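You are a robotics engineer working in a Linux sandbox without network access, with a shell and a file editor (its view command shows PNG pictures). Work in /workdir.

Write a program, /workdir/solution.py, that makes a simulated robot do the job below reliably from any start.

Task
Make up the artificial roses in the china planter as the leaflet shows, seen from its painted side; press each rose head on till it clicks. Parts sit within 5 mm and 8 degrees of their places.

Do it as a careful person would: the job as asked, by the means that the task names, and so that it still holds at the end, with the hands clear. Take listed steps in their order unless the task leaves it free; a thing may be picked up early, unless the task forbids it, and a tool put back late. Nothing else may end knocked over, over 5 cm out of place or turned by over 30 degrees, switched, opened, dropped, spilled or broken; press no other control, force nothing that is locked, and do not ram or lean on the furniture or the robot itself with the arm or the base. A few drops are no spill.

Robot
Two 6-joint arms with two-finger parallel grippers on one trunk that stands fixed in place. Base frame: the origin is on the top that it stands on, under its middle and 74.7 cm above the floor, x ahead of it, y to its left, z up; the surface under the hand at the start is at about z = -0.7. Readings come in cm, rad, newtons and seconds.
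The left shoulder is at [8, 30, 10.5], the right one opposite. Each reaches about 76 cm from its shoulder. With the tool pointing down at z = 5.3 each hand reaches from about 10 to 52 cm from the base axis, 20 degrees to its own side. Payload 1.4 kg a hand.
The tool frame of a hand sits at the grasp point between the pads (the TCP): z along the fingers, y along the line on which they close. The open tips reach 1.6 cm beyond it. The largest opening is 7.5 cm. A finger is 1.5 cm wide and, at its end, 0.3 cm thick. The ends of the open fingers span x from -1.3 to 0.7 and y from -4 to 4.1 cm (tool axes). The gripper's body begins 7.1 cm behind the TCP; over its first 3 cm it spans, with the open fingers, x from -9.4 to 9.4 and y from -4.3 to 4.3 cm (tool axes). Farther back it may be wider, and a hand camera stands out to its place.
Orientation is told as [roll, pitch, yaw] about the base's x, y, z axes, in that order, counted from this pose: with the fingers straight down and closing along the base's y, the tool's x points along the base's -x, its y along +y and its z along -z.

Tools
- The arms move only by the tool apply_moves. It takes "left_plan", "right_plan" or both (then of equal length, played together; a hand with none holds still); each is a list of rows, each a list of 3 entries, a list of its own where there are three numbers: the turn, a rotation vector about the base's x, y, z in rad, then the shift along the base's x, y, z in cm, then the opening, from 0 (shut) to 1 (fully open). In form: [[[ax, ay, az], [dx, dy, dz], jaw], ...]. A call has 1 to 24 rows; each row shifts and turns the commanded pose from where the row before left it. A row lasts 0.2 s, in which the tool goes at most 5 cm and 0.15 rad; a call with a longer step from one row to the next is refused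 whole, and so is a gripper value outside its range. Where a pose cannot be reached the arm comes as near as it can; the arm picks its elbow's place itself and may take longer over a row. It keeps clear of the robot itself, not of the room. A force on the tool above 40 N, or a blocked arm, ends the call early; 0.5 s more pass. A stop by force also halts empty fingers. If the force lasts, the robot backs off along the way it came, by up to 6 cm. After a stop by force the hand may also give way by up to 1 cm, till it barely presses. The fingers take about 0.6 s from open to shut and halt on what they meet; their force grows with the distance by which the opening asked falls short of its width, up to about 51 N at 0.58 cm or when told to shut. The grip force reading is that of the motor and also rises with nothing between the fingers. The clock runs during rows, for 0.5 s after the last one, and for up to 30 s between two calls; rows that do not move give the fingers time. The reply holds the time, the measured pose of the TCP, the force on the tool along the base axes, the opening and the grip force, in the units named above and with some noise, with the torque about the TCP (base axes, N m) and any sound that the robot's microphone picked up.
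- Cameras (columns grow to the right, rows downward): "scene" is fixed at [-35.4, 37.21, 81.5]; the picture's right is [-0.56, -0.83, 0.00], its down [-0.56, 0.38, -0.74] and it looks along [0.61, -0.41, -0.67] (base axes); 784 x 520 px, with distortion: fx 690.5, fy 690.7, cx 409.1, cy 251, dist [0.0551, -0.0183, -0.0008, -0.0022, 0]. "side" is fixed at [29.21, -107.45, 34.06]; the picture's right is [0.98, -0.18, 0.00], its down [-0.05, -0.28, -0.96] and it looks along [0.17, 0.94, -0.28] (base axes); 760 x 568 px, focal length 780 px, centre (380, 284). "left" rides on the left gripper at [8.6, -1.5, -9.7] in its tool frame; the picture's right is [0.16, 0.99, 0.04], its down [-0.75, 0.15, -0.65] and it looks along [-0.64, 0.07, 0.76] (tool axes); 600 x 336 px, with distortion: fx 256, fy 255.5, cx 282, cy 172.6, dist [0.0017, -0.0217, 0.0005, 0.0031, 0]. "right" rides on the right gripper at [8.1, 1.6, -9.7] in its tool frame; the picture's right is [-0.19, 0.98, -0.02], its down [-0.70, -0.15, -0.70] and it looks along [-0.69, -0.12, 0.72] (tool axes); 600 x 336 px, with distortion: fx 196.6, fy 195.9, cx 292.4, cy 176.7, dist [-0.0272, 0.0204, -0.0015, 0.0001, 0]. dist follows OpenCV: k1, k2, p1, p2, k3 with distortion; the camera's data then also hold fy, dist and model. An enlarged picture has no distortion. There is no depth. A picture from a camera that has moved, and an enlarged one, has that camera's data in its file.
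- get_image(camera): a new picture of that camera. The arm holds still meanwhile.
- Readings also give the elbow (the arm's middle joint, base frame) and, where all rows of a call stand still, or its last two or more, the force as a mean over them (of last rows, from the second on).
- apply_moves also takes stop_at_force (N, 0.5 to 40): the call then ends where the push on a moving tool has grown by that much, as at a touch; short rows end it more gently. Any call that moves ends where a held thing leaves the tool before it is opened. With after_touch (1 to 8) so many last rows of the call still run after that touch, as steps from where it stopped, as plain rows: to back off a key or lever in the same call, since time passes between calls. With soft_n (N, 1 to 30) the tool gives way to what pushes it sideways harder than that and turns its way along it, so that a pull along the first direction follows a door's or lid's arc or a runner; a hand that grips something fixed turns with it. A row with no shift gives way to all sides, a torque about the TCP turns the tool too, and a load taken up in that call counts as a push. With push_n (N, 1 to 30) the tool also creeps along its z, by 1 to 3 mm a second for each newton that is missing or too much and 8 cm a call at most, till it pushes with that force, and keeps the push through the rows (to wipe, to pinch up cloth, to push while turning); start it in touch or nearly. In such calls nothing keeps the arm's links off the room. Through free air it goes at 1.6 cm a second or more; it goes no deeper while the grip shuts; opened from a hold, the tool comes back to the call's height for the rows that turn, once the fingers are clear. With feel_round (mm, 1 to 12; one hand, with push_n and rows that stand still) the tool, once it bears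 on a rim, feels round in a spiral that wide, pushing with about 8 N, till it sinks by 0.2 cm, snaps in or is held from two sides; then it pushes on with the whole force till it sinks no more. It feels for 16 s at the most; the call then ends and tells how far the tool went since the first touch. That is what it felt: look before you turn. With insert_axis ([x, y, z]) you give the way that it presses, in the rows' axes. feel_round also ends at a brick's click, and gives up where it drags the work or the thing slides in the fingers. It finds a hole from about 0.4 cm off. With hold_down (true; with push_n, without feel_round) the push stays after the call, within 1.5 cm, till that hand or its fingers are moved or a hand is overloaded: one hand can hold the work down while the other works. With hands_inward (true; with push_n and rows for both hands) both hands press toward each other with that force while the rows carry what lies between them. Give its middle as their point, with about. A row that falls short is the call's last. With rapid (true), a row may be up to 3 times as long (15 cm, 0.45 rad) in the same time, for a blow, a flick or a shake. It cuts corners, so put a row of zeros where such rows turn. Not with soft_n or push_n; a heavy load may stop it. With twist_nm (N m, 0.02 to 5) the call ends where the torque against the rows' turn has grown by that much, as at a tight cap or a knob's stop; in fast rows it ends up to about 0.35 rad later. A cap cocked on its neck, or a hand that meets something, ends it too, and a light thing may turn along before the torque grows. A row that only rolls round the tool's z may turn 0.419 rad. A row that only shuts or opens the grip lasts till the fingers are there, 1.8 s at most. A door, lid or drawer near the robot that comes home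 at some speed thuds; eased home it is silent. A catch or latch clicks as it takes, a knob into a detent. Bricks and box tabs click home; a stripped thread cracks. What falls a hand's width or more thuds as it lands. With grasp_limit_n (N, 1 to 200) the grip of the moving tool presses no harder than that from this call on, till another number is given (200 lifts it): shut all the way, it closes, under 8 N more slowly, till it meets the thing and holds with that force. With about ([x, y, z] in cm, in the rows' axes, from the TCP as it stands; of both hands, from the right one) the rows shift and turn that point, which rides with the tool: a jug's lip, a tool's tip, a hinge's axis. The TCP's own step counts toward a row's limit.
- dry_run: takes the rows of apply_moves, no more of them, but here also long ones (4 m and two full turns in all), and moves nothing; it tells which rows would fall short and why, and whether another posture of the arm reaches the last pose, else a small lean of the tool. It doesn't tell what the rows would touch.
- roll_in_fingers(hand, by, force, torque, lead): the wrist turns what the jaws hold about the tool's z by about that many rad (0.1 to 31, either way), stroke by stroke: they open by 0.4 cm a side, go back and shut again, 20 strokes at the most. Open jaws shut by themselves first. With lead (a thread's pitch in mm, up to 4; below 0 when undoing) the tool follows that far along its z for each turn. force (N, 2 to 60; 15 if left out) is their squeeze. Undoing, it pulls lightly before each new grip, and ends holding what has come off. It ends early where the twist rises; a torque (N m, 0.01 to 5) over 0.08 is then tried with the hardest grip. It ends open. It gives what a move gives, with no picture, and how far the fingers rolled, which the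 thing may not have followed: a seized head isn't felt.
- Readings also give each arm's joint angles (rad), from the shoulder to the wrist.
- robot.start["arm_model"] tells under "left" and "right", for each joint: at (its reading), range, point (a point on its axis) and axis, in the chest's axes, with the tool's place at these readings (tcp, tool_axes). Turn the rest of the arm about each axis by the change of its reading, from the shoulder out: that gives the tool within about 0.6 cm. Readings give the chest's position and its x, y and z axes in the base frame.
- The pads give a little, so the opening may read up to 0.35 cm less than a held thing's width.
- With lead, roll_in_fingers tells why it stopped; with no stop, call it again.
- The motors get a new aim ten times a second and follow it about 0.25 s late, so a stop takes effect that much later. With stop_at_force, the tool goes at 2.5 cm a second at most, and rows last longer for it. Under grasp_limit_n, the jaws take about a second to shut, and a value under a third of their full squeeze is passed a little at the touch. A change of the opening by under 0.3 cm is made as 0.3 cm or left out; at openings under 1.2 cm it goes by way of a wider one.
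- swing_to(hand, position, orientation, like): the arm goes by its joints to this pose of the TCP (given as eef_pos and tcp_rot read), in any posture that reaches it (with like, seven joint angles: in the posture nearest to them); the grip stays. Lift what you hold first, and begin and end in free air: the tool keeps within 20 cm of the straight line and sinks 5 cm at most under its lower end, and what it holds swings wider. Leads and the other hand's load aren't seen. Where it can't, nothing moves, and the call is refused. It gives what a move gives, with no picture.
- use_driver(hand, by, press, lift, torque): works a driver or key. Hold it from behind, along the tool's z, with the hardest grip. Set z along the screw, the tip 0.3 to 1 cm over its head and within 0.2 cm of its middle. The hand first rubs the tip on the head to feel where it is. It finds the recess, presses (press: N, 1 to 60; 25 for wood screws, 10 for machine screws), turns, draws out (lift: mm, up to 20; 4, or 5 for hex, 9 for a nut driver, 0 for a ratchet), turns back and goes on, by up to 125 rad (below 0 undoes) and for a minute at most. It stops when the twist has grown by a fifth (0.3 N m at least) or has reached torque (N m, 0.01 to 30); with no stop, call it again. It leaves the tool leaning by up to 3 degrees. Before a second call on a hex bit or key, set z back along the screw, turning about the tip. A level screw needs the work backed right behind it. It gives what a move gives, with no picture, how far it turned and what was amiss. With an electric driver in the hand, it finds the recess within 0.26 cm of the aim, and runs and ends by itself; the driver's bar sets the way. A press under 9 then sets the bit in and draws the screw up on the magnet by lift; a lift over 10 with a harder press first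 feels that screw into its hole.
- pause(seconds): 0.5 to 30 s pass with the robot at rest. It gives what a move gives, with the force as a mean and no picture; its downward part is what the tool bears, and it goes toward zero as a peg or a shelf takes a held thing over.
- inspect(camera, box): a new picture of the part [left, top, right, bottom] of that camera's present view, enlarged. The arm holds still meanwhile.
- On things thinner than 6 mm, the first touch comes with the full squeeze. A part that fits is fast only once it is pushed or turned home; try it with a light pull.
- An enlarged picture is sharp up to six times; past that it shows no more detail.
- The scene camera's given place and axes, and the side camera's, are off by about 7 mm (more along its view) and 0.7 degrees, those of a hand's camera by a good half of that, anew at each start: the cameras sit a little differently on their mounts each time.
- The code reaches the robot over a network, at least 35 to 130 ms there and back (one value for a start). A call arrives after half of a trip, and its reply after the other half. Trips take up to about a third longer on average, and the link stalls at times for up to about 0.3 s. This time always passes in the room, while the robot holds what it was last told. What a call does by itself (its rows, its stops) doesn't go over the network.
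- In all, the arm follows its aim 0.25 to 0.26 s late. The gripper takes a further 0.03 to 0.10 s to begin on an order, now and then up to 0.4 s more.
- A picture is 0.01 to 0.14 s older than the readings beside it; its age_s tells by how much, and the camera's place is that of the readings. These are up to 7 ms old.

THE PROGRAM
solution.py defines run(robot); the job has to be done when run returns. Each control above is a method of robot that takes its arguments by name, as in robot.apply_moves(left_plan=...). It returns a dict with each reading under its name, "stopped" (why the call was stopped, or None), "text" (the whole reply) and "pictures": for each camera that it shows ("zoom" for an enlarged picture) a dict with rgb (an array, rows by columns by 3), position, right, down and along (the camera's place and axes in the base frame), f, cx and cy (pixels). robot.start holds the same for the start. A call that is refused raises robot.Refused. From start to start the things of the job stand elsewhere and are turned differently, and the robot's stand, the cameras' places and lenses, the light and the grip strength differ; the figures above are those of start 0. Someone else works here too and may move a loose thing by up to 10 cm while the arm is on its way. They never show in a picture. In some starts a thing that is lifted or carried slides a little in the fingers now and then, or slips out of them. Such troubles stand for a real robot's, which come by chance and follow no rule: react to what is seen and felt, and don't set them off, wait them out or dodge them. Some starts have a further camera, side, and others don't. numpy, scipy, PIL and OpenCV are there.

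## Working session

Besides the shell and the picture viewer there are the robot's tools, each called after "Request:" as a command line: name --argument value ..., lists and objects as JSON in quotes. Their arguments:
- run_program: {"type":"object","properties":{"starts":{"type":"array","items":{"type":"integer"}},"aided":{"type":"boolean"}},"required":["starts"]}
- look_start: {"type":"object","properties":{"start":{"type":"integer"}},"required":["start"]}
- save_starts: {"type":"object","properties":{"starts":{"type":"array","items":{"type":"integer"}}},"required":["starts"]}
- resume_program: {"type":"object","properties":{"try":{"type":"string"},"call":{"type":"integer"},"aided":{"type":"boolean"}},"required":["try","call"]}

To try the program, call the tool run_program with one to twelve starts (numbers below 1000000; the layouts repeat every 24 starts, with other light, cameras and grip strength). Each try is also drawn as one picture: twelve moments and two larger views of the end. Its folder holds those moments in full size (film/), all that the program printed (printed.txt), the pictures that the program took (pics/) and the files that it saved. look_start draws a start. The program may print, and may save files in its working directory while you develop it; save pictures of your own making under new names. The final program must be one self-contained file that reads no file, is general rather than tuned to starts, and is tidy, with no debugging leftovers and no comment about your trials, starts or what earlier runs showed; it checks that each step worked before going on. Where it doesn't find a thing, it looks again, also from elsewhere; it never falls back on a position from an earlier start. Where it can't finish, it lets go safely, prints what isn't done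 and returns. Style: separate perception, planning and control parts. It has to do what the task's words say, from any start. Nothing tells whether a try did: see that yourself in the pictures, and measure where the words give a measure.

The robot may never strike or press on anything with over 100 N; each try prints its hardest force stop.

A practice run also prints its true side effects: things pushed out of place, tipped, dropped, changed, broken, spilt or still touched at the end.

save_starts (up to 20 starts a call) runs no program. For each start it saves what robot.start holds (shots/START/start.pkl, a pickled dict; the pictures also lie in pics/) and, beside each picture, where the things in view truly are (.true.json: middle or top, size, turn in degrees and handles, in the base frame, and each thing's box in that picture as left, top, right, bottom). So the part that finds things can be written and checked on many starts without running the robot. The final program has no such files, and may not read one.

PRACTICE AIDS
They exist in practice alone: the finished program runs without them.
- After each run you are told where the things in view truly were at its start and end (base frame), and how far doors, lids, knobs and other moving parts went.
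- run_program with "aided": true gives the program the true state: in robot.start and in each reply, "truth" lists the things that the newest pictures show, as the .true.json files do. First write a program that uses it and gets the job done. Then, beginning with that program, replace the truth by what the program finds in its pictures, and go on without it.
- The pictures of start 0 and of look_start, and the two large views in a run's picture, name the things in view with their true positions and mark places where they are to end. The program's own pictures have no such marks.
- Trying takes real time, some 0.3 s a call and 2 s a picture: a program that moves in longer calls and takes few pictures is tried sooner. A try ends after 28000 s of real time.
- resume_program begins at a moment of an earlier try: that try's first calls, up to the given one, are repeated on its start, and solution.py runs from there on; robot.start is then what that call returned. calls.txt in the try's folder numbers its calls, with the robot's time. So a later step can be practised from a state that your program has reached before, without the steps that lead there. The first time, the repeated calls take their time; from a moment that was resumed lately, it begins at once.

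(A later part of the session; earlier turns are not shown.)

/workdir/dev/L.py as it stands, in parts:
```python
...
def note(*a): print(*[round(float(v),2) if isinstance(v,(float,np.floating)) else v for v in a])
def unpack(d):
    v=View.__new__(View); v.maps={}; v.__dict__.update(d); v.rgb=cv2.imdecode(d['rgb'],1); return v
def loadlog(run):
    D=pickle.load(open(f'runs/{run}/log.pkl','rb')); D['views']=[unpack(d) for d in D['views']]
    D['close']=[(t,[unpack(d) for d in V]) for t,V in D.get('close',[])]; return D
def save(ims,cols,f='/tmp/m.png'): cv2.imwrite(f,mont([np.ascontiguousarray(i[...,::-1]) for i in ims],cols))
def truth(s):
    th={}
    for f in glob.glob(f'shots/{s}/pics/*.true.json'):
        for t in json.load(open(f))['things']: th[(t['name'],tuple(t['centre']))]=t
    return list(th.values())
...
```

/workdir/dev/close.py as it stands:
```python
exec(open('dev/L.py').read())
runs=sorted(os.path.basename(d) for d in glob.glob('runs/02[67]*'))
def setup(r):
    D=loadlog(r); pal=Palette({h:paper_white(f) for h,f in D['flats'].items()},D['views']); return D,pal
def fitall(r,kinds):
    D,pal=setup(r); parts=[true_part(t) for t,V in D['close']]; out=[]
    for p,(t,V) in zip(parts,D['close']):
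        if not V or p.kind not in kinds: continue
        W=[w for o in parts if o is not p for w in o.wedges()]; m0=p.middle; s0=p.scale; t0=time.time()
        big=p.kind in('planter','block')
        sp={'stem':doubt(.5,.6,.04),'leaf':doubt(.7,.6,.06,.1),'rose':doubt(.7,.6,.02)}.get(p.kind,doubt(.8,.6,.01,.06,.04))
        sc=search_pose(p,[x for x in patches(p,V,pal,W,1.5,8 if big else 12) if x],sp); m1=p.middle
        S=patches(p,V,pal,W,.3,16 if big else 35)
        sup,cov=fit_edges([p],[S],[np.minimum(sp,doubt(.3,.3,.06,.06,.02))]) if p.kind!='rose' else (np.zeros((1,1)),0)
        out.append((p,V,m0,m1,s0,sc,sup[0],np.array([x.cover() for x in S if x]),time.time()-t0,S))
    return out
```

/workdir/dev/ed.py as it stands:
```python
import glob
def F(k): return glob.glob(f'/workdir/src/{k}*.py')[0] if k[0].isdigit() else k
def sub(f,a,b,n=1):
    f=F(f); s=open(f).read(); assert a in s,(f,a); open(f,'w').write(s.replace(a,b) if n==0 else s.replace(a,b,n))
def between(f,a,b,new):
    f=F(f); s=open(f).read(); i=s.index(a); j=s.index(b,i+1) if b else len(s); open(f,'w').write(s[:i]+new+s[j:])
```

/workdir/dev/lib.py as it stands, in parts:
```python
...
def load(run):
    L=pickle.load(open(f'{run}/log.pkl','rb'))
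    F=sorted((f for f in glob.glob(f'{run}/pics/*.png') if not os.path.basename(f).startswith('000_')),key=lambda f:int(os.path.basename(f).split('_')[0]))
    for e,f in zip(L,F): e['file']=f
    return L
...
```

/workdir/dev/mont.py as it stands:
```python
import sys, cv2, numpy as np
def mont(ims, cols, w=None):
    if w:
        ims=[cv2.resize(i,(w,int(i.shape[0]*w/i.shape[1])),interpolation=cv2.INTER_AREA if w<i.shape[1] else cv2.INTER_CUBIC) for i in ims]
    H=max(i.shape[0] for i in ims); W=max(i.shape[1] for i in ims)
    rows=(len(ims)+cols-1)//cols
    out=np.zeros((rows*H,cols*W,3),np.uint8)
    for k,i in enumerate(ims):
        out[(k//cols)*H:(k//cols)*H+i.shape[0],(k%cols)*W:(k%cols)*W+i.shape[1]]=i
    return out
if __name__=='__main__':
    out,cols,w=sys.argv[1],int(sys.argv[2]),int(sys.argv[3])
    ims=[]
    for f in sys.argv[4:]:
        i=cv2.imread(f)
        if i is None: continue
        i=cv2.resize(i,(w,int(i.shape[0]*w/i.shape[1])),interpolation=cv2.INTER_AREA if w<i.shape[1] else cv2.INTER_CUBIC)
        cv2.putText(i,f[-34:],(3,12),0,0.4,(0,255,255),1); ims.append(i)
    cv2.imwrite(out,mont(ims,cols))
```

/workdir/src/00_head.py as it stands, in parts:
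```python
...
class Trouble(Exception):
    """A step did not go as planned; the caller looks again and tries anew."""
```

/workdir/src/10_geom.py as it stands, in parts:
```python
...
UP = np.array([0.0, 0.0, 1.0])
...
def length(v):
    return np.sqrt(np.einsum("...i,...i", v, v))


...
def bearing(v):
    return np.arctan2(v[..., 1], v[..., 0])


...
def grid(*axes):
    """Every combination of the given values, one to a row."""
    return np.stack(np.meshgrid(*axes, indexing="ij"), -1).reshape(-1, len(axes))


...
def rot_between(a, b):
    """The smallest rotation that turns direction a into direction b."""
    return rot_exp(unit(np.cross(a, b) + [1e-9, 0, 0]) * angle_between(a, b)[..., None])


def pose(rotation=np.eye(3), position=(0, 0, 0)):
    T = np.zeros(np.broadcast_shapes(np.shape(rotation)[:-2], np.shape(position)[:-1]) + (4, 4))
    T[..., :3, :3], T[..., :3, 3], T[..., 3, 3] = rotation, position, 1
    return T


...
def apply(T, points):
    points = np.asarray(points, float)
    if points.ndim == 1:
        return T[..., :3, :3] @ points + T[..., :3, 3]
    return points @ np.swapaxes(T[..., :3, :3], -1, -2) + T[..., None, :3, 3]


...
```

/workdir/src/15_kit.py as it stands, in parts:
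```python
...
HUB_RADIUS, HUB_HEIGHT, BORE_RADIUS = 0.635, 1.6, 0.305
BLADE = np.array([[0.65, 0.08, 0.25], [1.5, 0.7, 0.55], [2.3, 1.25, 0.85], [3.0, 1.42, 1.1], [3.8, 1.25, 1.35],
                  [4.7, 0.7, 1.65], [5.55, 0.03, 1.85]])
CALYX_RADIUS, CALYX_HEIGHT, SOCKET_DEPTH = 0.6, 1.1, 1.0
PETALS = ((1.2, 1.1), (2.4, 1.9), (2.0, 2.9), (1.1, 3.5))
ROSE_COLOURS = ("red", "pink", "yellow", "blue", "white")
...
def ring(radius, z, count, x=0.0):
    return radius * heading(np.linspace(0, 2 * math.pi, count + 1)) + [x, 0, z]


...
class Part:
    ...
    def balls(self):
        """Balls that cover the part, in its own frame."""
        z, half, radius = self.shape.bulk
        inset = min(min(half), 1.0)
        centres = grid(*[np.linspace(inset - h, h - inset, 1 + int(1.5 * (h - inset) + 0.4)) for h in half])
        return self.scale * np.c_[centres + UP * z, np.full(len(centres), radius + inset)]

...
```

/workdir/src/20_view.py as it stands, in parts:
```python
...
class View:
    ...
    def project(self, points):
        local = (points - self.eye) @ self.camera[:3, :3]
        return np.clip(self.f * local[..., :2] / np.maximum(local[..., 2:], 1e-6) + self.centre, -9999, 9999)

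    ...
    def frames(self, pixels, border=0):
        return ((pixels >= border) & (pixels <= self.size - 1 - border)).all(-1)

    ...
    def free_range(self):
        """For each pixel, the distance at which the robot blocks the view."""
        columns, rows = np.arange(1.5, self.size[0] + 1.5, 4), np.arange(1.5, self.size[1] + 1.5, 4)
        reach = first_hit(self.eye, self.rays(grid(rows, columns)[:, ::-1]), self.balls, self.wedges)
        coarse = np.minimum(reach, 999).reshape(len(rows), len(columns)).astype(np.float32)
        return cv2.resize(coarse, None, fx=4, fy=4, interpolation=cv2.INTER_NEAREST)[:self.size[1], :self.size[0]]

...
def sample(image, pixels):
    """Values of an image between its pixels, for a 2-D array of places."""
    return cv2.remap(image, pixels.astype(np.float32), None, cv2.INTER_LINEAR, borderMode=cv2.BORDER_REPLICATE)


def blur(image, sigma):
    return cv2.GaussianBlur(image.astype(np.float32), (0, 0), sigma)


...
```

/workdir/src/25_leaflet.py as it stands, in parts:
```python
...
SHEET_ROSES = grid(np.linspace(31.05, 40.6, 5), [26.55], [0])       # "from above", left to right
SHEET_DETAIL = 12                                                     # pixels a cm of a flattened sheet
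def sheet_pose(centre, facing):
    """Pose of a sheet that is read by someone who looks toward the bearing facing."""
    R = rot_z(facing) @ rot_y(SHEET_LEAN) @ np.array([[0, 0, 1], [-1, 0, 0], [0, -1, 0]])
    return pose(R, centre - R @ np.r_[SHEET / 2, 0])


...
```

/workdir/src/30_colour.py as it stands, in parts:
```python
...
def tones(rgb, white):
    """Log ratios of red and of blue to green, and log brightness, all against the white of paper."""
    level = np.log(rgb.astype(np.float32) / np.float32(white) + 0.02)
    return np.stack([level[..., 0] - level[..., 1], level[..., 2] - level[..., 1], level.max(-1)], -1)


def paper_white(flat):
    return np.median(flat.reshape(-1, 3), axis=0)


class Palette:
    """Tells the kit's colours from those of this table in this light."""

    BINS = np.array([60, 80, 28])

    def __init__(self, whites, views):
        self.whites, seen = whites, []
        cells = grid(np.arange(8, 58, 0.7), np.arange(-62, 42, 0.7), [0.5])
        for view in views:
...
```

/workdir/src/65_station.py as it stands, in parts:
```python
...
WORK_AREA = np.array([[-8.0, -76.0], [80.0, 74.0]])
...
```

View /workdir/start0/pics/000_scene.png

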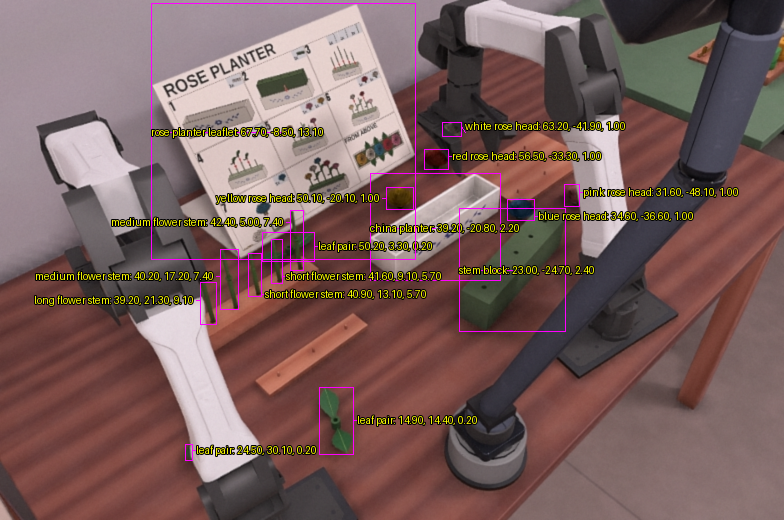

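```bash
cd /workdir && cat exp/e8.py exp/e10.py exp/e11.py; ls runs | tail -30; ls shots | head -50; cat shots/0/pics/000_scene.true.json | head -60
```

```text
def run(robot):
    l=Arm(robot,'left'); a=Arm(robot,'right'); a.offsets=np.array([3.4,-1.6,10.3,-16.2,3.7,-16.7])/1000
    go(l,pose(tool_rotation(0.2,0.3),[36,40,20]))
    B=np.array([23,-24.7,5.0]); R=tool_rotation(np.radians(-71),0.2)
    go(a,pose(R,B+UP*8)); a.slide(-UP*7); a.settle(B); a.set_opening(0,40,4); say('grip',a,truth(robot,'block',B))
    G=inverse(a.pose)@pose(rot_z(np.radians(-71)),truth(robot,'block',B)['centre'])
    a.slide(UP*11)
    PL=pose(rot_z(np.radians(-81)),[39.2,-20.8,5.0]); P=PL[:3,3]; s=-1; corner=np.array([12.55,s*2.55,-3.05+.7])
    def T(tilt,roll,bx,by,z):
        Rb=rot_y(tilt)@rot_x(-s*roll); return PL@pose(Rb,np.array([12.55-bx,s*(2.55-by),z])-Rb@corner)@inverse(G)
    pt=apply(G,corner)
    go(a,T(.12,.3,.7,.6,3),.5); a.settle(apply(T(.12,.3,.7,.6,1.5),pt),pt,.15,.3); say('over',a,truth(robot,'block',P))
    a.settle(apply(T(.12,.3,.7,.6,0),pt),pt,.2,.2); say('down',a)
    a.settle(apply(T(.12,.3,-.3,-.3,0),pt),pt,.2,.2,1); say('wall',a,truth(robot,'block',P));peek(robot,P,14)
    go(a,T(.12,0,-.3,-.35,-.5),.3); say('unroll',a,truth(robot,'block',P));peek(robot,P,14)
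    go(a,T(0,0,-.4,0,-1.0),.3); say('level',a,truth(robot,'block',P));peek(robot,P,14)
    go(a,T(0,0,0,0,-2.0),.3); say('level',a,truth(robot,'block',P))
    for i in range(6):
        a.slide(-UP*.8,.4); say('down',a)
        if a.force[2]>6: break
    a.set_opening(7.5,None,3); say('open',a,truth(robot,'block',P)); print(truth(robot,'china',P)); peek(robot,P,7); a.slide(UP*10)
    go(a,pose(tool_rotation(0.1,0.0),P+UP*9+heading(0)*4))
    robot.inspect(camera='right',box=[100,0,500,200])
def run(robot):
    a=Arm(robot,'left'); a.offsets=np.array([2.5,8.1,-0.8,5.2,-3.2,20.8])/1000
    r=Arm(robot,'right'); go(r,pose(tool_rotation(0,.5),[35,-40,22]))
    L=np.array([24.5,30.1,0.55]); pt=np.array([0,0,.9]); R=tool_rotation(np.radians(-25),0.15)
    at=lambda R,p:pose(R,p-R@pt)
    tl=lambda :[t for t in robot.get_image(camera='left')['truth'] if 'leaf pair' in t['name'] and np.linalg.norm(np.array(t['centre'])-a.pose[:3,3])<8][0]
    T=at(tool_rotation(np.radians(-25),.55),L+UP*5); print(solve_joints('left',T)); t0=time.time(); d=robot.dry_run(left_plan=[[rot_log(T[:3,:3]@a.aim[:3,:3].T).tolist(),(T[:3,3]-a.aim[:3,3]).tolist(),1]]); print({k:v for k,v in d.items() if k!='truth'},time.time()-t0)
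    a.jaw=.4; go(a,at(R,L+UP*5)); robot.inspect(camera='left',box=[180,0,360,110]); a.settle(L+UP*2,pt,.1,.3); a.settle(L,pt,.1); robot.inspect(camera='left',box=[200,60,400,220]);a.set_opening(0,20,5); say('grip',a,tl());robot.inspect(camera='left',box=[200,60,400,220])
    a.slide(UP*8);  say('lift',a,tl()); go(a,at(R,np.array([28,22,19])))
    H=np.array([40.2,17.2,14.9+1.25+.5]); go(a,at(R,H+UP*2+[-8,-2,0])); go(a,at(R,H+UP*2)); a.settle(H,pt); t=tl(); say('over',a,t); p=H+np.r_[(H-t['centre'])[:2],0]; a.settle(p,pt); say('over',a,tl()); peek(robot,H-UP,3); robot.inspect(camera='left',box=[200,60,400,220])
    for i in range(9):
        if i<4: a.settle(p-UP*.3*(i+1),pt,tries=2)
        else: a.slide(-UP*.9,.35)
        say('down',a,tl())
        if i==2: peek(robot,H-UP,3)
        if a.force[2]>6: break
    robot.inspect(camera='left',box=[200,60,400,300])
    a.set_opening(3,None,3); say('open',a,tl()); peek(robot,H-UP*5,5); a.slide(UP*10,1); peek(robot,H-UP*5,5)
def run(robot):
    a=Arm(robot,'right'); a.offsets=np.array([3.4,-1.6,10.3,-16.2,3.7,-16.7])/1000; a.jaw=0
    a.aim=forward('right',a.read+np.array([0,-10,14,-12,0,0])/1000)
    T0=forward('right',a.read); H=T0[:3,3]; I=np.zeros(6)
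    for F in (3,5,8,11,14,17,20,23,26,29,32,35,20,8,0):
        T=shifted(T0,UP*(forward('right',a.read)[2,3]-T0[2,3])); q=solve_joints('right',T)
        J=jacobian(link_poses('right',q),apply(T,[0,0,.6]))
        I+=.6*(q-a.read)
        s=a.send([forward('right',q+I-J[2]*F/100/JOINT_STIFFNESS)]*3)
        say(f'{F}',a,truth(robot,'yellow',H))
        if s: break
    robot.inspect(camera='right',box=[200,60,400,220]); peek(robot,H-UP*2,3)
    a.slide(UP*3); say('pull',a,truth(robot,'short',H)); print(a.reply['text'][:900])
023_start0
024_start1
024_start10
024_start11
024_start13
024_start2
024_start3
024_start4
024_start5
024_start6
024_start7
024_start8
024_start9
025_start13
025_start5
025_start8
026_start32
026_start45
027_start48
027_start49
027_start50
027_start51
027_start53
027_start57
027_start58
027_start61
027_start62
027_start65
027_start67
027_start70
0
1
10
11
12
13
14
15
16
17
18
19
2
20
21
22
23
24
25
26
27
28
29
3
30
31
32
33
34
35
36
37
38
39
4
5
6
7
8
9
{"time_s": 0.0, "things": [{"name": "china planter", "centre": [39.2, -20.8, 2.2], "size": [26.5, 6.5, 5.7], "yaw": -81.0, "tilt": 0, "foot_top_z": [-0.7, 5.0], "box": [370, 173, 500, 280]}, {"name": "stem block", "centre": [23.0, -24.7, 2.4], "size": [25.1, 5.1, 6.1], "yaw": -71.0, "tilt": 0, "foot_top_z": [-0.7, 5.4], "box": [459, 208, 565, 331]}, {"name": "short flower stem", "centre": [40.9, 13.1, 5.7], "size": [0.7, 0.7, 11.7], "yaw": -80.0, "tilt": 0, "foot_top_z": [-0.1, 11.6], "box": [248, 253, 261, 296]}, {"name": "medium flower stem", "centre": [42.4, 5.0, 7.4], "size": [1.1, 1.1, 15.0], "yaw": -80.0, "tilt": 0, "foot_top_z": [-0.1, 14.9], "box": [290, 210, 303, 270]}, {"name": "leaf pair", "centre": [50.2, 3.3, 0.2], "size": [2.9, 11.1, 1.9], "yaw": -171.0, "tilt": 0, "foot_top_z": [-0.7, 1.2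], "box": [262, 232, 314, 261]}, {"name": "long flower stem", "centre": [39.2, 21.3, 9.1], "size": [1.1, 1.1, 18.4], "yaw": -80.0, "tilt": 2, "foot_top_z": [-0.1, 18.3], "box": [200, 282, 216, 324]}, {"name": "leaf pair", "centre": [14.9, 14.4, 0.2], "size": [2.9, 11.1, 1.9], "yaw": 76.0, "tilt": 0, "foot_top_z": [-0.7, 1.2], "box": [319, 387, 353, 454]}, {"name": "medium flower stem", "centre": [40.2, 17.2, 7.4], "size": [1.1, 1.1, 15.0], "yaw": -80.0, "tilt": 0, "foot_top_z": [-0.1, 14.9], "box": [220, 249, 238, 309]}, {"name": "leaf pair", "centre": [24.5, 30.1, 0.2], "size": [2.9, 11.1, 1.9], "yaw": -115.0, "tilt": 0, "foot_top_z": [-0.7, 1.2], "box": [185, 444, 192, 460]}, {"name": "short flower stem", "centre": [41.6, 9.1, 5.7], "size": [0.7, 0.7, 11.7], "yaw": -80.0, "tilt": 0, "foot_top_z": [-0.1, 11.6], "box": [271, 239, 282, 283]}, {"name": "yellow rose head", "centre": [50.1, -20.1, 1.0], "size": [4.7, 4.7, 3.5], "yaw": 112.0, "tilt": 0, "foot_top_z": [-0.7, 2.8], "box": [386, 187, 413, 209]}, {"name": "white rose head", "centre": [63.2, -41.9, 1.0], "size": [4.7, 4.7, 3.5], "yaw": 136.0, "tilt": 0, "foot_top_z": [-0.7, 2.8], "box": [442, 122, 461, 136]}, {"name": "blue rose head", "centre": [34.6, -36.6, 1.0], "size": [4.7, 4.7, 3.5], "yaw": 9.0, "tilt": 0, "foot_top_z": [-0.7, 2.8], "box": [507, 199, 534, 220]}, {"name": "red rose head", "centre": [56.5, -33.3, 1.0], "size": [4.7, 4.7, 3.5], "yaw": 170.0, "tilt": 0, "foot_top_z": [-0.7, 2.8], "box": [424, 149, 448, 169]}, {"name": "pink rose head", "centre": [31.6, -48.1, 1.0], "size": [4.7, 4.7, 3.5], "yaw": -133.0, "tilt": 0, "foot_top_z": [-0.7, 2.8], "box": [564, 184, 579, 206]}, {"name": "rose planter leaflet", "centre": [67.7, -8.5, 13.1], "size": [43.7, 20.0, 27.6], "yaw": -79.0, "tilt": 0, "foot_top_z":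 [-0.7, 26.9], "box": [151, 3, 415, 259]}]}
```

```bash
cd /workdir && cat > /tmp/a.py <<'E'
exec(open('dev/close.py').read())
ims=[]
for r in runs:
    D=pickle.load(open(f'runs/{r}/log.pkl','rb'))
    ims.append(cv2.resize(np.hstack([f[250:,330:] for f in D['flats'].values()]),None,fx=1.2,fy=1.2))
save(ims,3)
E
python3 /tmp/a.py; ls runs/027_start53/pics | head -20; cat runs/027_start53/pics/$(ls runs/027_start53/pics | grep zoom.json | head -1)
```

```text
000_left.json
000_left.png
000_right.json
000_right.png
000_scene.json
000_scene.png
000_side.json
000_side.png
005_zoom.json
005_zoom.png
006_zoom.json
006_zoom.png
008_zoom.json
008_zoom.png
009_zoom.json
009_zoom.png
012_zoom.json
012_zoom.png
014_zoom.json
014_zoom.png
{"position": [28.31, 18.21, 28.62], "right": [0.0944, 0.966, -0.2409], "down": [0.037, 0.2384, 0.9705], "along": [0.9948, -0.1006, -0.0132], "f": 180.5, "cx": 295.5, "cy": 175.1, "age_s": 0.037}
```

View /tmp/m.png

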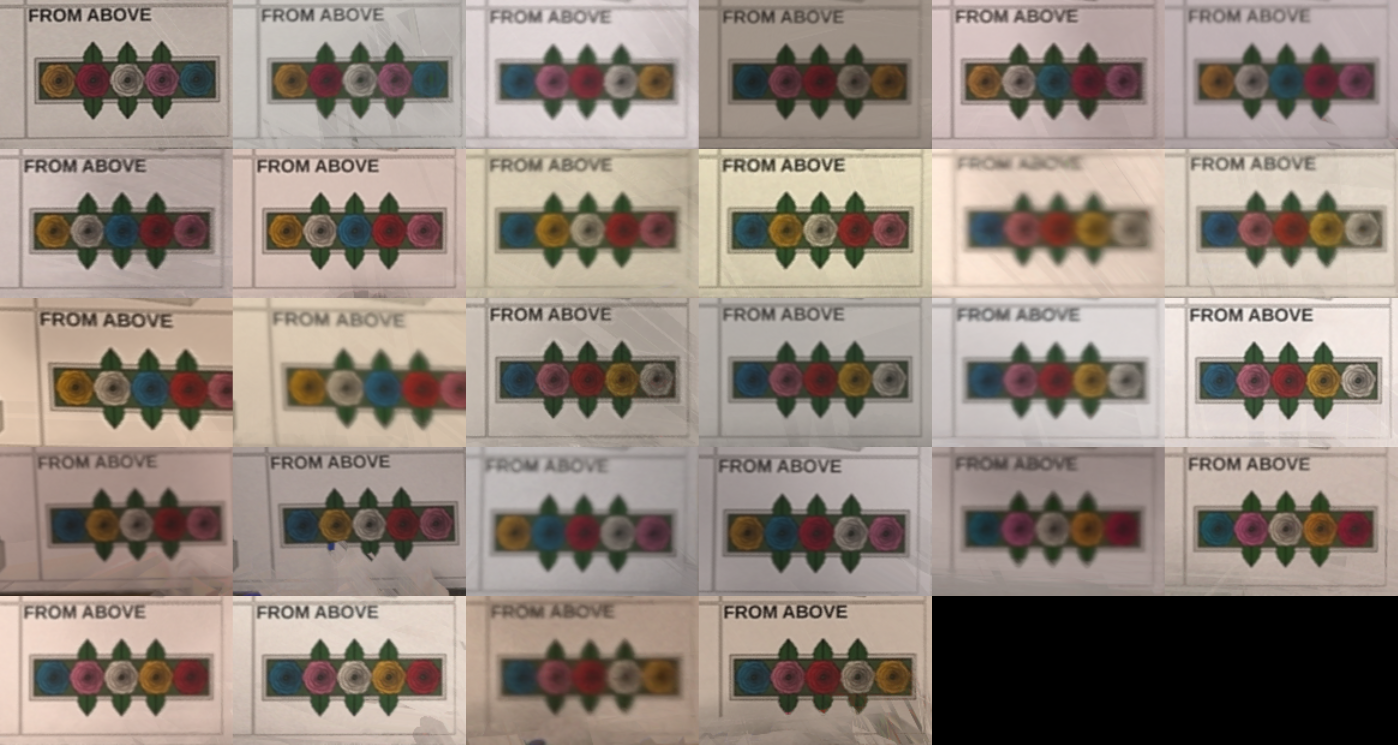

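```bash
cd /workdir && python3 dev/mont.py /tmp/m.png 2 600 runs/027_start53/pics/00{6,9}_zoom.png runs/027_start61/pics/00{6,9}_zoom.png
```

```text
(no output)
```

View /tmp/m.png

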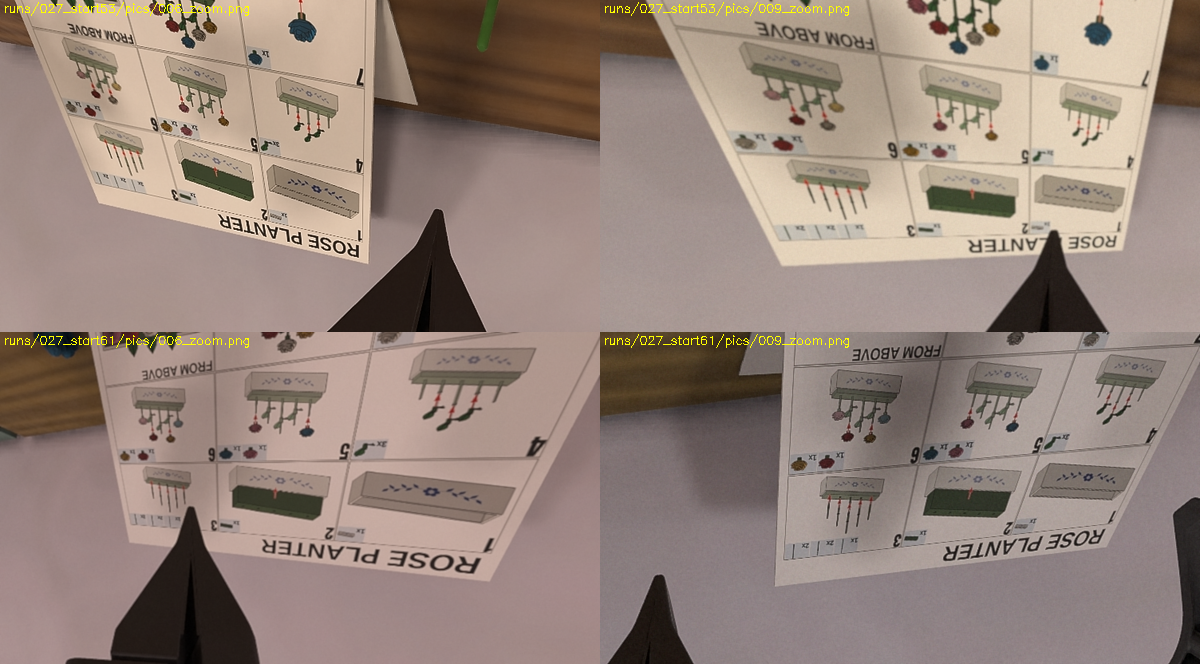

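```bash
cd /workdir && cat > /tmp/a.py <<'E'
exec(open('dev/close.py').read())
A=[]
for r in runs:
    if r[-2:] in('53','61'): continue
    D=pickle.load(open(f'runs/{r}/log.pkl','rb'))
    for f in D['flats'].values():
        T=tones(f,paper_white(f)); P=(SHEET_ROSES[:,None]+np.vstack([ring(.35,0,8),ring(.6,0,12)]))[...,:2]*12
        v=np.median(sample(T,P),1); A.append(v); print(r,v.round(2).tolist())
E
python3 /tmp/a.py | sed 's/\([0-9]\.[0-9][0-9]\)[0-9]*/\1/g'
```

```text
026_start32 [[0.23, -0.46, -0.5], [0.79, 0.23, -0.63], [0.02, -0.05, -0.40], [0.38, 0.18, -0.50], [-0.40, 0.10, -0.85]]
026_start32 [[0.23, -0.46, -0.44], [0.75, 0.21, -0.62], [0.01, -0.05, -0.37], [0.37, 0.15, -0.5], [-0.43, 0.10, -0.79]]
026_start45 [[-0.40, 0.14, -0.82], [0.40, 0.15, -0.55], [0.70, 0.15, -0.67], [0.02, -0.05, -0.55], [0.23, -0.46, -0.66]]
026_start45 [[-0.41, 0.15, -0.97], [0.43, 0.17, -0.67], [0.75, 0.15, -0.76], [0.05, -0.05, -0.67], [0.25, -0.43, -0.75]]
027_start48 [[0.23, -0.43, -0.63], [0.03, -0.05, -0.56], [-0.44, 0.10, -0.99], [0.80, 0.27, -0.88], [0.43, 0.20, -0.80]]
027_start48 [[0.27, -0.46, -0.62], [0.03, -0.05, -0.56], [-0.46, 0.10, -0.93], [0.77, 0.25, -0.73], [0.43, 0.20, -0.63]]
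027_start49 [[0.25, -0.69, -0.64], [0.05, -0.07, -0.73], [-0.5, 0.20, -0.98], [0.80, 0.07, -0.87], [0.46, 0.12, -0.79]]
027_start49 [[0.25, -0.73, -0.63], [0.03, -0.07, -0.60], [-0.50, 0.20, -0.82], [0.82, 0.07, -0.74], [0.47, 0.15, -0.63]]
027_start50 [[-0.47, 0.23, -0.77], [0.25, -0.79, -0.51], [0.03, -0.07, -0.46], [0.83, 0.00, -0.63], [0.47, 0.10, -0.60]]
027_start50 [[-0.43, 0.21, -0.88], [0.23, -0.69, -0.67], [0.02, -0.07, -0.54], [0.79, 0.01, -0.73], [0.46, 0.12, -0.64]]
027_start51 [[-0.37, 0.20, -0.77], [0.43, 0.03, -0.56], [0.76, -0.17, -0.68], [0.23, -0.82, -0.57], [0.03, -0.10, -0.57]]
027_start51 [[-0.41, 0.25, -0.74], [0.41, 0.03, -0.49], [0.75, -0.17, -0.56], [0.20, -0.77, -0.44], [0.02, -0.09, -0.44]]
027_start57 [[-0.37, 0.21, -0.89], [0.40, 0.10, -0.69], [0.76, -0.00, -0.77], [0.23, -0.62, -0.74], [0.05, -0.05, -0.72]]
027_start57 [[-0.40, 0.21, -0.88], [0.41, 0.11, -0.64], [0.75, -0.0, -0.75], [0.21, -0.62, -0.62], [0.02, -0.05, -0.62]]
027_start58 [[-0.43, 0.18, -0.86], [0.43, 0.12, -0.57], [0.80, 0.05, -0.64], [0.23, -0.66, -0.49], [0.02, -0.07, -0.41]]
027_start58 [[-0.43, 0.18, -0.88], [0.46, 0.14, -0.58], [0.77, 0.05, -0.72], [0.25, -0.63, -0.56], [0.03, -0.07, -0.56]]
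027_start62 [[0.25, -0.50, -0.67], [-0.40, 0.15, -0.94], [0.70, 0.15, -0.81], [0.03, -0.07, -0.72], [0.43, 0.17, -0.83]]
027_start62 [[0.27, -0.51, -0.88], [-0.40, 0.15, -1.09], [0.76, 0.17, -0.86], [0.05, -0.05, -0.68], [0.43, 0.18, -0.69]]
027_start65 [[-0.62, 0.14, -0.87], [0.58, 0.33, -0.58], [0.05, -0.07, -0.58], [0.37, -0.73, -0.58], [0.97, 0.34, -0.73]]
027_start65 [[-0.58, 0.12, -0.89], [0.56, 0.31, -0.63], [0.05, -0.05, -0.61], [0.34, -0.60, -0.63], [0.87, 0.28, -0.75]]
027_start67 [[-0.40, 0.15, -0.88], [0.43, 0.15, -0.62], [0.05, -0.07, -0.57], [0.25, -0.60, -0.68], [0.75, 0.10, -0.83]]
027_start67 [[-0.41, 0.15, -0.95], [0.43, 0.15, -0.64], [0.03, -0.07, -0.50], [0.25, -0.49, -0.61], [0.72, 0.10, -0.70]]
027_start70 [[-0.49, 0.18, -0.76], [0.44, 0.15, -0.55], [0.87, 0.07, -0.62], [0.05, -0.07, -0.47], [0.25, -0.63, -0.55]]
027_start70 [[-0.5, 0.20, -0.85], [0.46, 0.15, -0.58], [0.87, 0.10, -0.69], [0.02, -0.07, -0.55], [0.25, -0.67, -0.56]]
```

```bash
cd /workdir && cat > /tmp/e.py <<'E'
exec(open('dev/ed.py').read())
between('15','BLADE = np','CALYX_RADIUS,','''BLADE = np.array([[0.65, 0.1, 0.6], [1.5, 0.61, 0.8], [2.5, 1.18, 1.16], [3.4, 1.42, 1.37], [4.2, 1.2, 1.44],
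                  [5.0, 0.62, 1.43], [5.55, 0.03, 1.4]])
''')
sub('15','PETALS = ((1.2, 1.1), (2.4, 1.9), (2.0, 2.9), (1.1, 3.5))','PETALS = ((1.3, 1.1), (2.35, 2.0), (2.0, 2.9), (1.15, 3.5))')
sub('30','''class Palette:''','''PRINTED_TONES = np.array([[0.78, 0.1], [0.44, 0.15], [0.25, -0.6], [-0.44, 0.17], [0.03, -0.06]])


def read_colours(flats):
    """The roses' colours from left to right, as flattened pictures of the leaflet show them."""
    tone = np.mean([blur(tones(flat, paper_white(flat)), 0.3 * SHEET_DETAIL) for flat in flats], axis=0)
    readings = []
    for dx, dy, stretch in grid(np.linspace(-1, 1, 11), np.linspace(-0.8, 0.8, 9), [-0.05, 0, 0.05]):
        places = (SHEET_ROSES + stretch * (SHEET_ROSES - SHEET_ROSES[2]))[:, :2] + [dx, dy]
        costs = cdist(sample(tone, places[None] * SHEET_DETAIL)[0, :, :2], PRINTED_TONES)
        pairs = linear_sum_assignment(costs ** 2)
        readings.append((costs[pairs].mean(), [ROSE_COLOURS[k] for k in pairs[1]]))
    misfit, colours = min(readings)
    note("colours", misfit, colours)
    if misfit > 0.3:
        raise Trouble("the colours on the leaflet could not be read")
    return colours


class Palette:''')
sub('dev/L.py',"    D['close']=[(t,[unpack(d) for d in V]) for t,V in D.get('close',[])]; return D","""    D['close']=[(t,[unpack(d) for d in V]) for t,V in D.get('close',[])]
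    S,size=D['sheet']; Lv=pose(rot_between(S[:3,2],sheet_pose(np.zeros(3),bearing(S[:3,2]))[:3,2])); D['sheet']=Lv@S,size
    for v in D['views']+[v for t,V in D['close'] for v in V]:
        v.camera=Lv@v.camera; v.balls=np.c_[apply(Lv,v.balls[:,:3]),v.balls[:,3]]; v.wedges=[np.c_[apply(Lv,w[:,:3]),w[:,3]] for w in v.wedges]
    return D""")
E
python3 /tmp/e.py; cat > src/34_survey.py <<'E'


# ---- Finding the parts on the table ----

MAP_STEP = 0.3


class Survey:
    """Views of the table from several sides, and where they agree on a colour."""

    def __init__(self, views, palette, area):
        self.views, self.palette = views, palette
        self.ranges = [view.free_range() for view in views]
        axes = [np.arange(low, high, MAP_STEP) for low, high in area.T]
        self.cells = np.float32(grid(*axes, [0]).reshape(len(axes[0]), -1, 3))
        self.masks = {}

    def evidence(self, colour, points):
        """The share of the views that see the colour at each of a 2-D array of points."""
        if colour not in self.masks:
            self.masks[colour] = [np.float32(self.palette.mask(view, colour)) for view in self.views]
        votes, voters = np.zeros((2,) + points.shape[:2], np.float32)
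        for view, free, mask in zip(self.views, self.ranges, self.masks[colour]):
            pixels = view.project(points)
            shown = view.frames(pixels, 1) & (sample(free, pixels) > length(points - view.eye))
            votes, voters = votes + shown * sample(mask, pixels), voters + shown
        self.voters = voters
        return np.maximum(votes - 0.6, 0) / np.maximum(voters - 0.4, 1.2)
E
cat > /tmp/a.py <<'E'
exec(open('dev/close.py').read())
ims=[]
for r in runs[int(sys.argv[1]):int(sys.argv[2])]:
    D,pal=setup(r); t0=time.time()
    try: read_colours(D['flats'].values())
    except Trouble as e: print(e)
    S,size=D['sheet']; zb=apply(S,[22*size,31.2*size,0])[2]; zt=[t['foot_top_z'][0] for t in D['T'] if 'china' in t['name']][0]
    sv=Survey(D['views'],pal,WORK_AREA); t1=time.time()
    E=lambda c,z:sv.evidence(c,sv.cells+UP*(zt+z))
    a=np.dstack([E('china',3),E('green',1.4),E('green',8)]); t2=time.time()
    b=np.dstack([E('red',2.3)+E('yellow',2.3),E('yellow',2.3),E('blue',2.3)])+E('white',2.3)[...,None]*.8+(sv.voters<2)[...,None]*np.array([.2,0,.2])
    print(r,zb-zt,t1-t0,t2-t1); ims+= [np.uint8(np.clip(x,0,1)*255)[::-1,::-1] for x in (a,b)]
save(ims,4)
E
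python3 /tmp/a.py 0 8
```

```text
colours 0.07 ['yellow', 'red', 'white', 'pink', 'blue']
026_start32 0.7122504015148273 0.9150755405426025 1.7789971828460693
colours 0.04 ['blue', 'pink', 'red', 'white', 'yellow']
026_start45 0.9255819747834018 0.7917046546936035 1.6297707557678223
colours 0.08 ['yellow', 'white', 'blue', 'red', 'pink']
027_start48 0.9744879102649697 0.8998885154724121 1.8379302024841309
colours 0.03 ['yellow', 'white', 'blue', 'red', 'pink']
027_start49 1.1665341832259757 0.7943389415740967 1.6067028045654297
colours 0.06 ['blue', 'yellow', 'white', 'red', 'pink']
027_start50 1.1514263955060648 0.7301571369171143 1.6558856964111328
colours 0.14 ['blue', 'pink', 'red', 'yellow', 'white']
027_start51 0.9905444360393311 0.8994286060333252 1.8701238632202148
colours 0.13 ['yellow', 'white', 'blue', 'pink', 'red']
027_start53 1.4304791938726098 0.9081189632415771 1.6966347694396973
colours 0.05 ['blue', 'pink', 'red', 'yellow', 'white']
027_start57 0.8844845520521524 0.7880668640136719 1.6887626647949219
```

View /tmp/m.png

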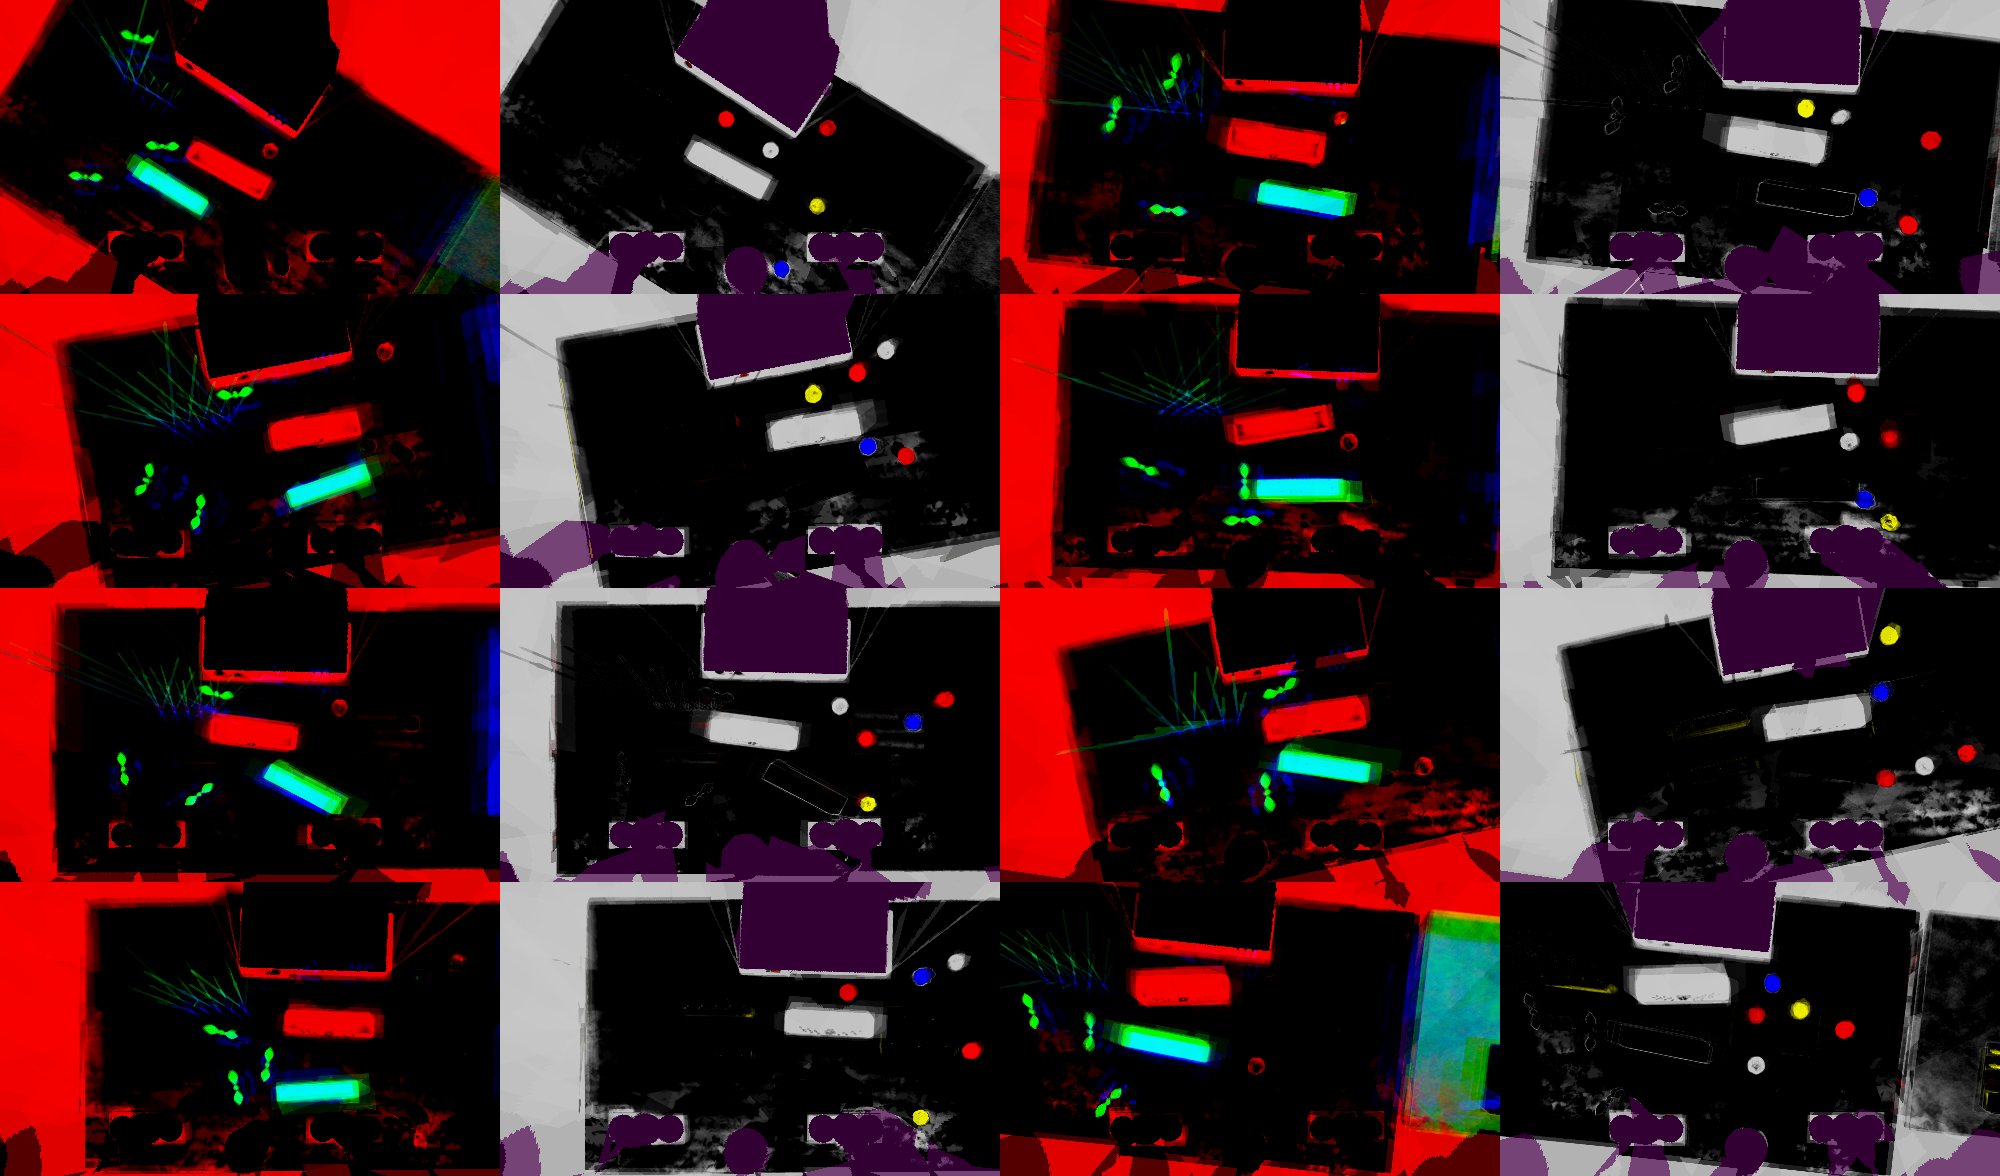

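```bash
cd /workdir && cat > /tmp/a.py <<'E'
exec(open('dev/close.py').read())
for s in range(24):
    T=truth(s); F=np.array([t['centre'] for t in T if 'flower stem' in t['name']])
    if len(F)<2: continue
    d=np.linalg.svd((F-F.mean(0))[:,:2])[2][0]; sc=[t['size'][0]/26.5 for t in T if 'china' in t['name']]
    print(s,np.diff(np.sort(F[:,:2]@d))/(sc[0] if sc else 1),[(t['name'][:9],t['tilt']) for t in T if t['tilt']>6])
ims=[]
for r in runs:
    D,pal=setup(r); zt=[t['foot_top_z'][0] for t in D['T'] if 'china' in t['name']][0]
    F=np.array([t['centre'] for t in D['T'] if 'flower stem' in t['name']]).mean(0)[:2]
    sv=Survey(D['views'],pal,np.array([F-[12,15],F+[12.01,15.01]]))
    sv.masks['green']=[cv2.dilate(np.float32(pal.mask(v,'green')),np.ones((5,5))) for v in sv.views]
    E=lambda c,z:sv.evidence(c,sv.cells+UP*(zt+z))
    a=np.dstack([E('green',5.5),E('green',7.5),E('green',9.5)]); print(np.median(sv.voters),end=' ')
    ims+= [cv2.resize(np.uint8(np.clip(a,0,1)*255)[::-1,::-1],None,fx=3.5,fy=3.5,interpolation=0)]
save(ims,5)
E
python3 /tmp/a.py
```

```text
0 [4.18 4.06 4.16 4.21] []
1 [4.18 4.18 4.08 4.17] []
2 [4.12 4.22 4.12 4.12] []
3 [4.17 4.17 4.2  4.1 ] []
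4 [4.23 4.1  4.23 4.17] []
5 [4.11 4.01 4.31 4.22] []
6 [4.14 4.14 4.15 4.22] []
7 [4.5  4.19 4.19 4.1 ] []
8 [4.14 4.18 4.12 4.12] []
9 [4.14 4.14 4.23 4.1 ] []
10 [4.18 4.19 4.1  4.19] []
11 [4.13 4.13 4.21 4.1 ] [('leaf pair', 10)]
12 [4.11 4.24 4.16 4.14] []
13 [4.08 4.15 4.08 3.78] [('leaf pair', 62)]
14 [4.15 4.2  4.11 4.2 ] []
15 [3.82 3.91 4.4  3.9 ] []
16 [4.24 4.15 4.15 4.16] []
17 [4.17 4.18 4.18 4.15] []
18 [4.22 4.11 4.2  4.11] []
19 [3.62 4.15 4.15 4.15] []
20 [4.18 4.13 4.23 4.13] []
21 [4.11 4.02 4.3  4.18] [('white ros', 46)]
22 [4.11 4.14 4.14 4.19] []
23 [4.12 4.13 4.23 4.15] [('leaf pair', 62)]
6.0 7.0 8.0 6.0 8.0 9.0 5.0 5.0 7.0 4.0 7.0 7.0 6.0 6.0 
```

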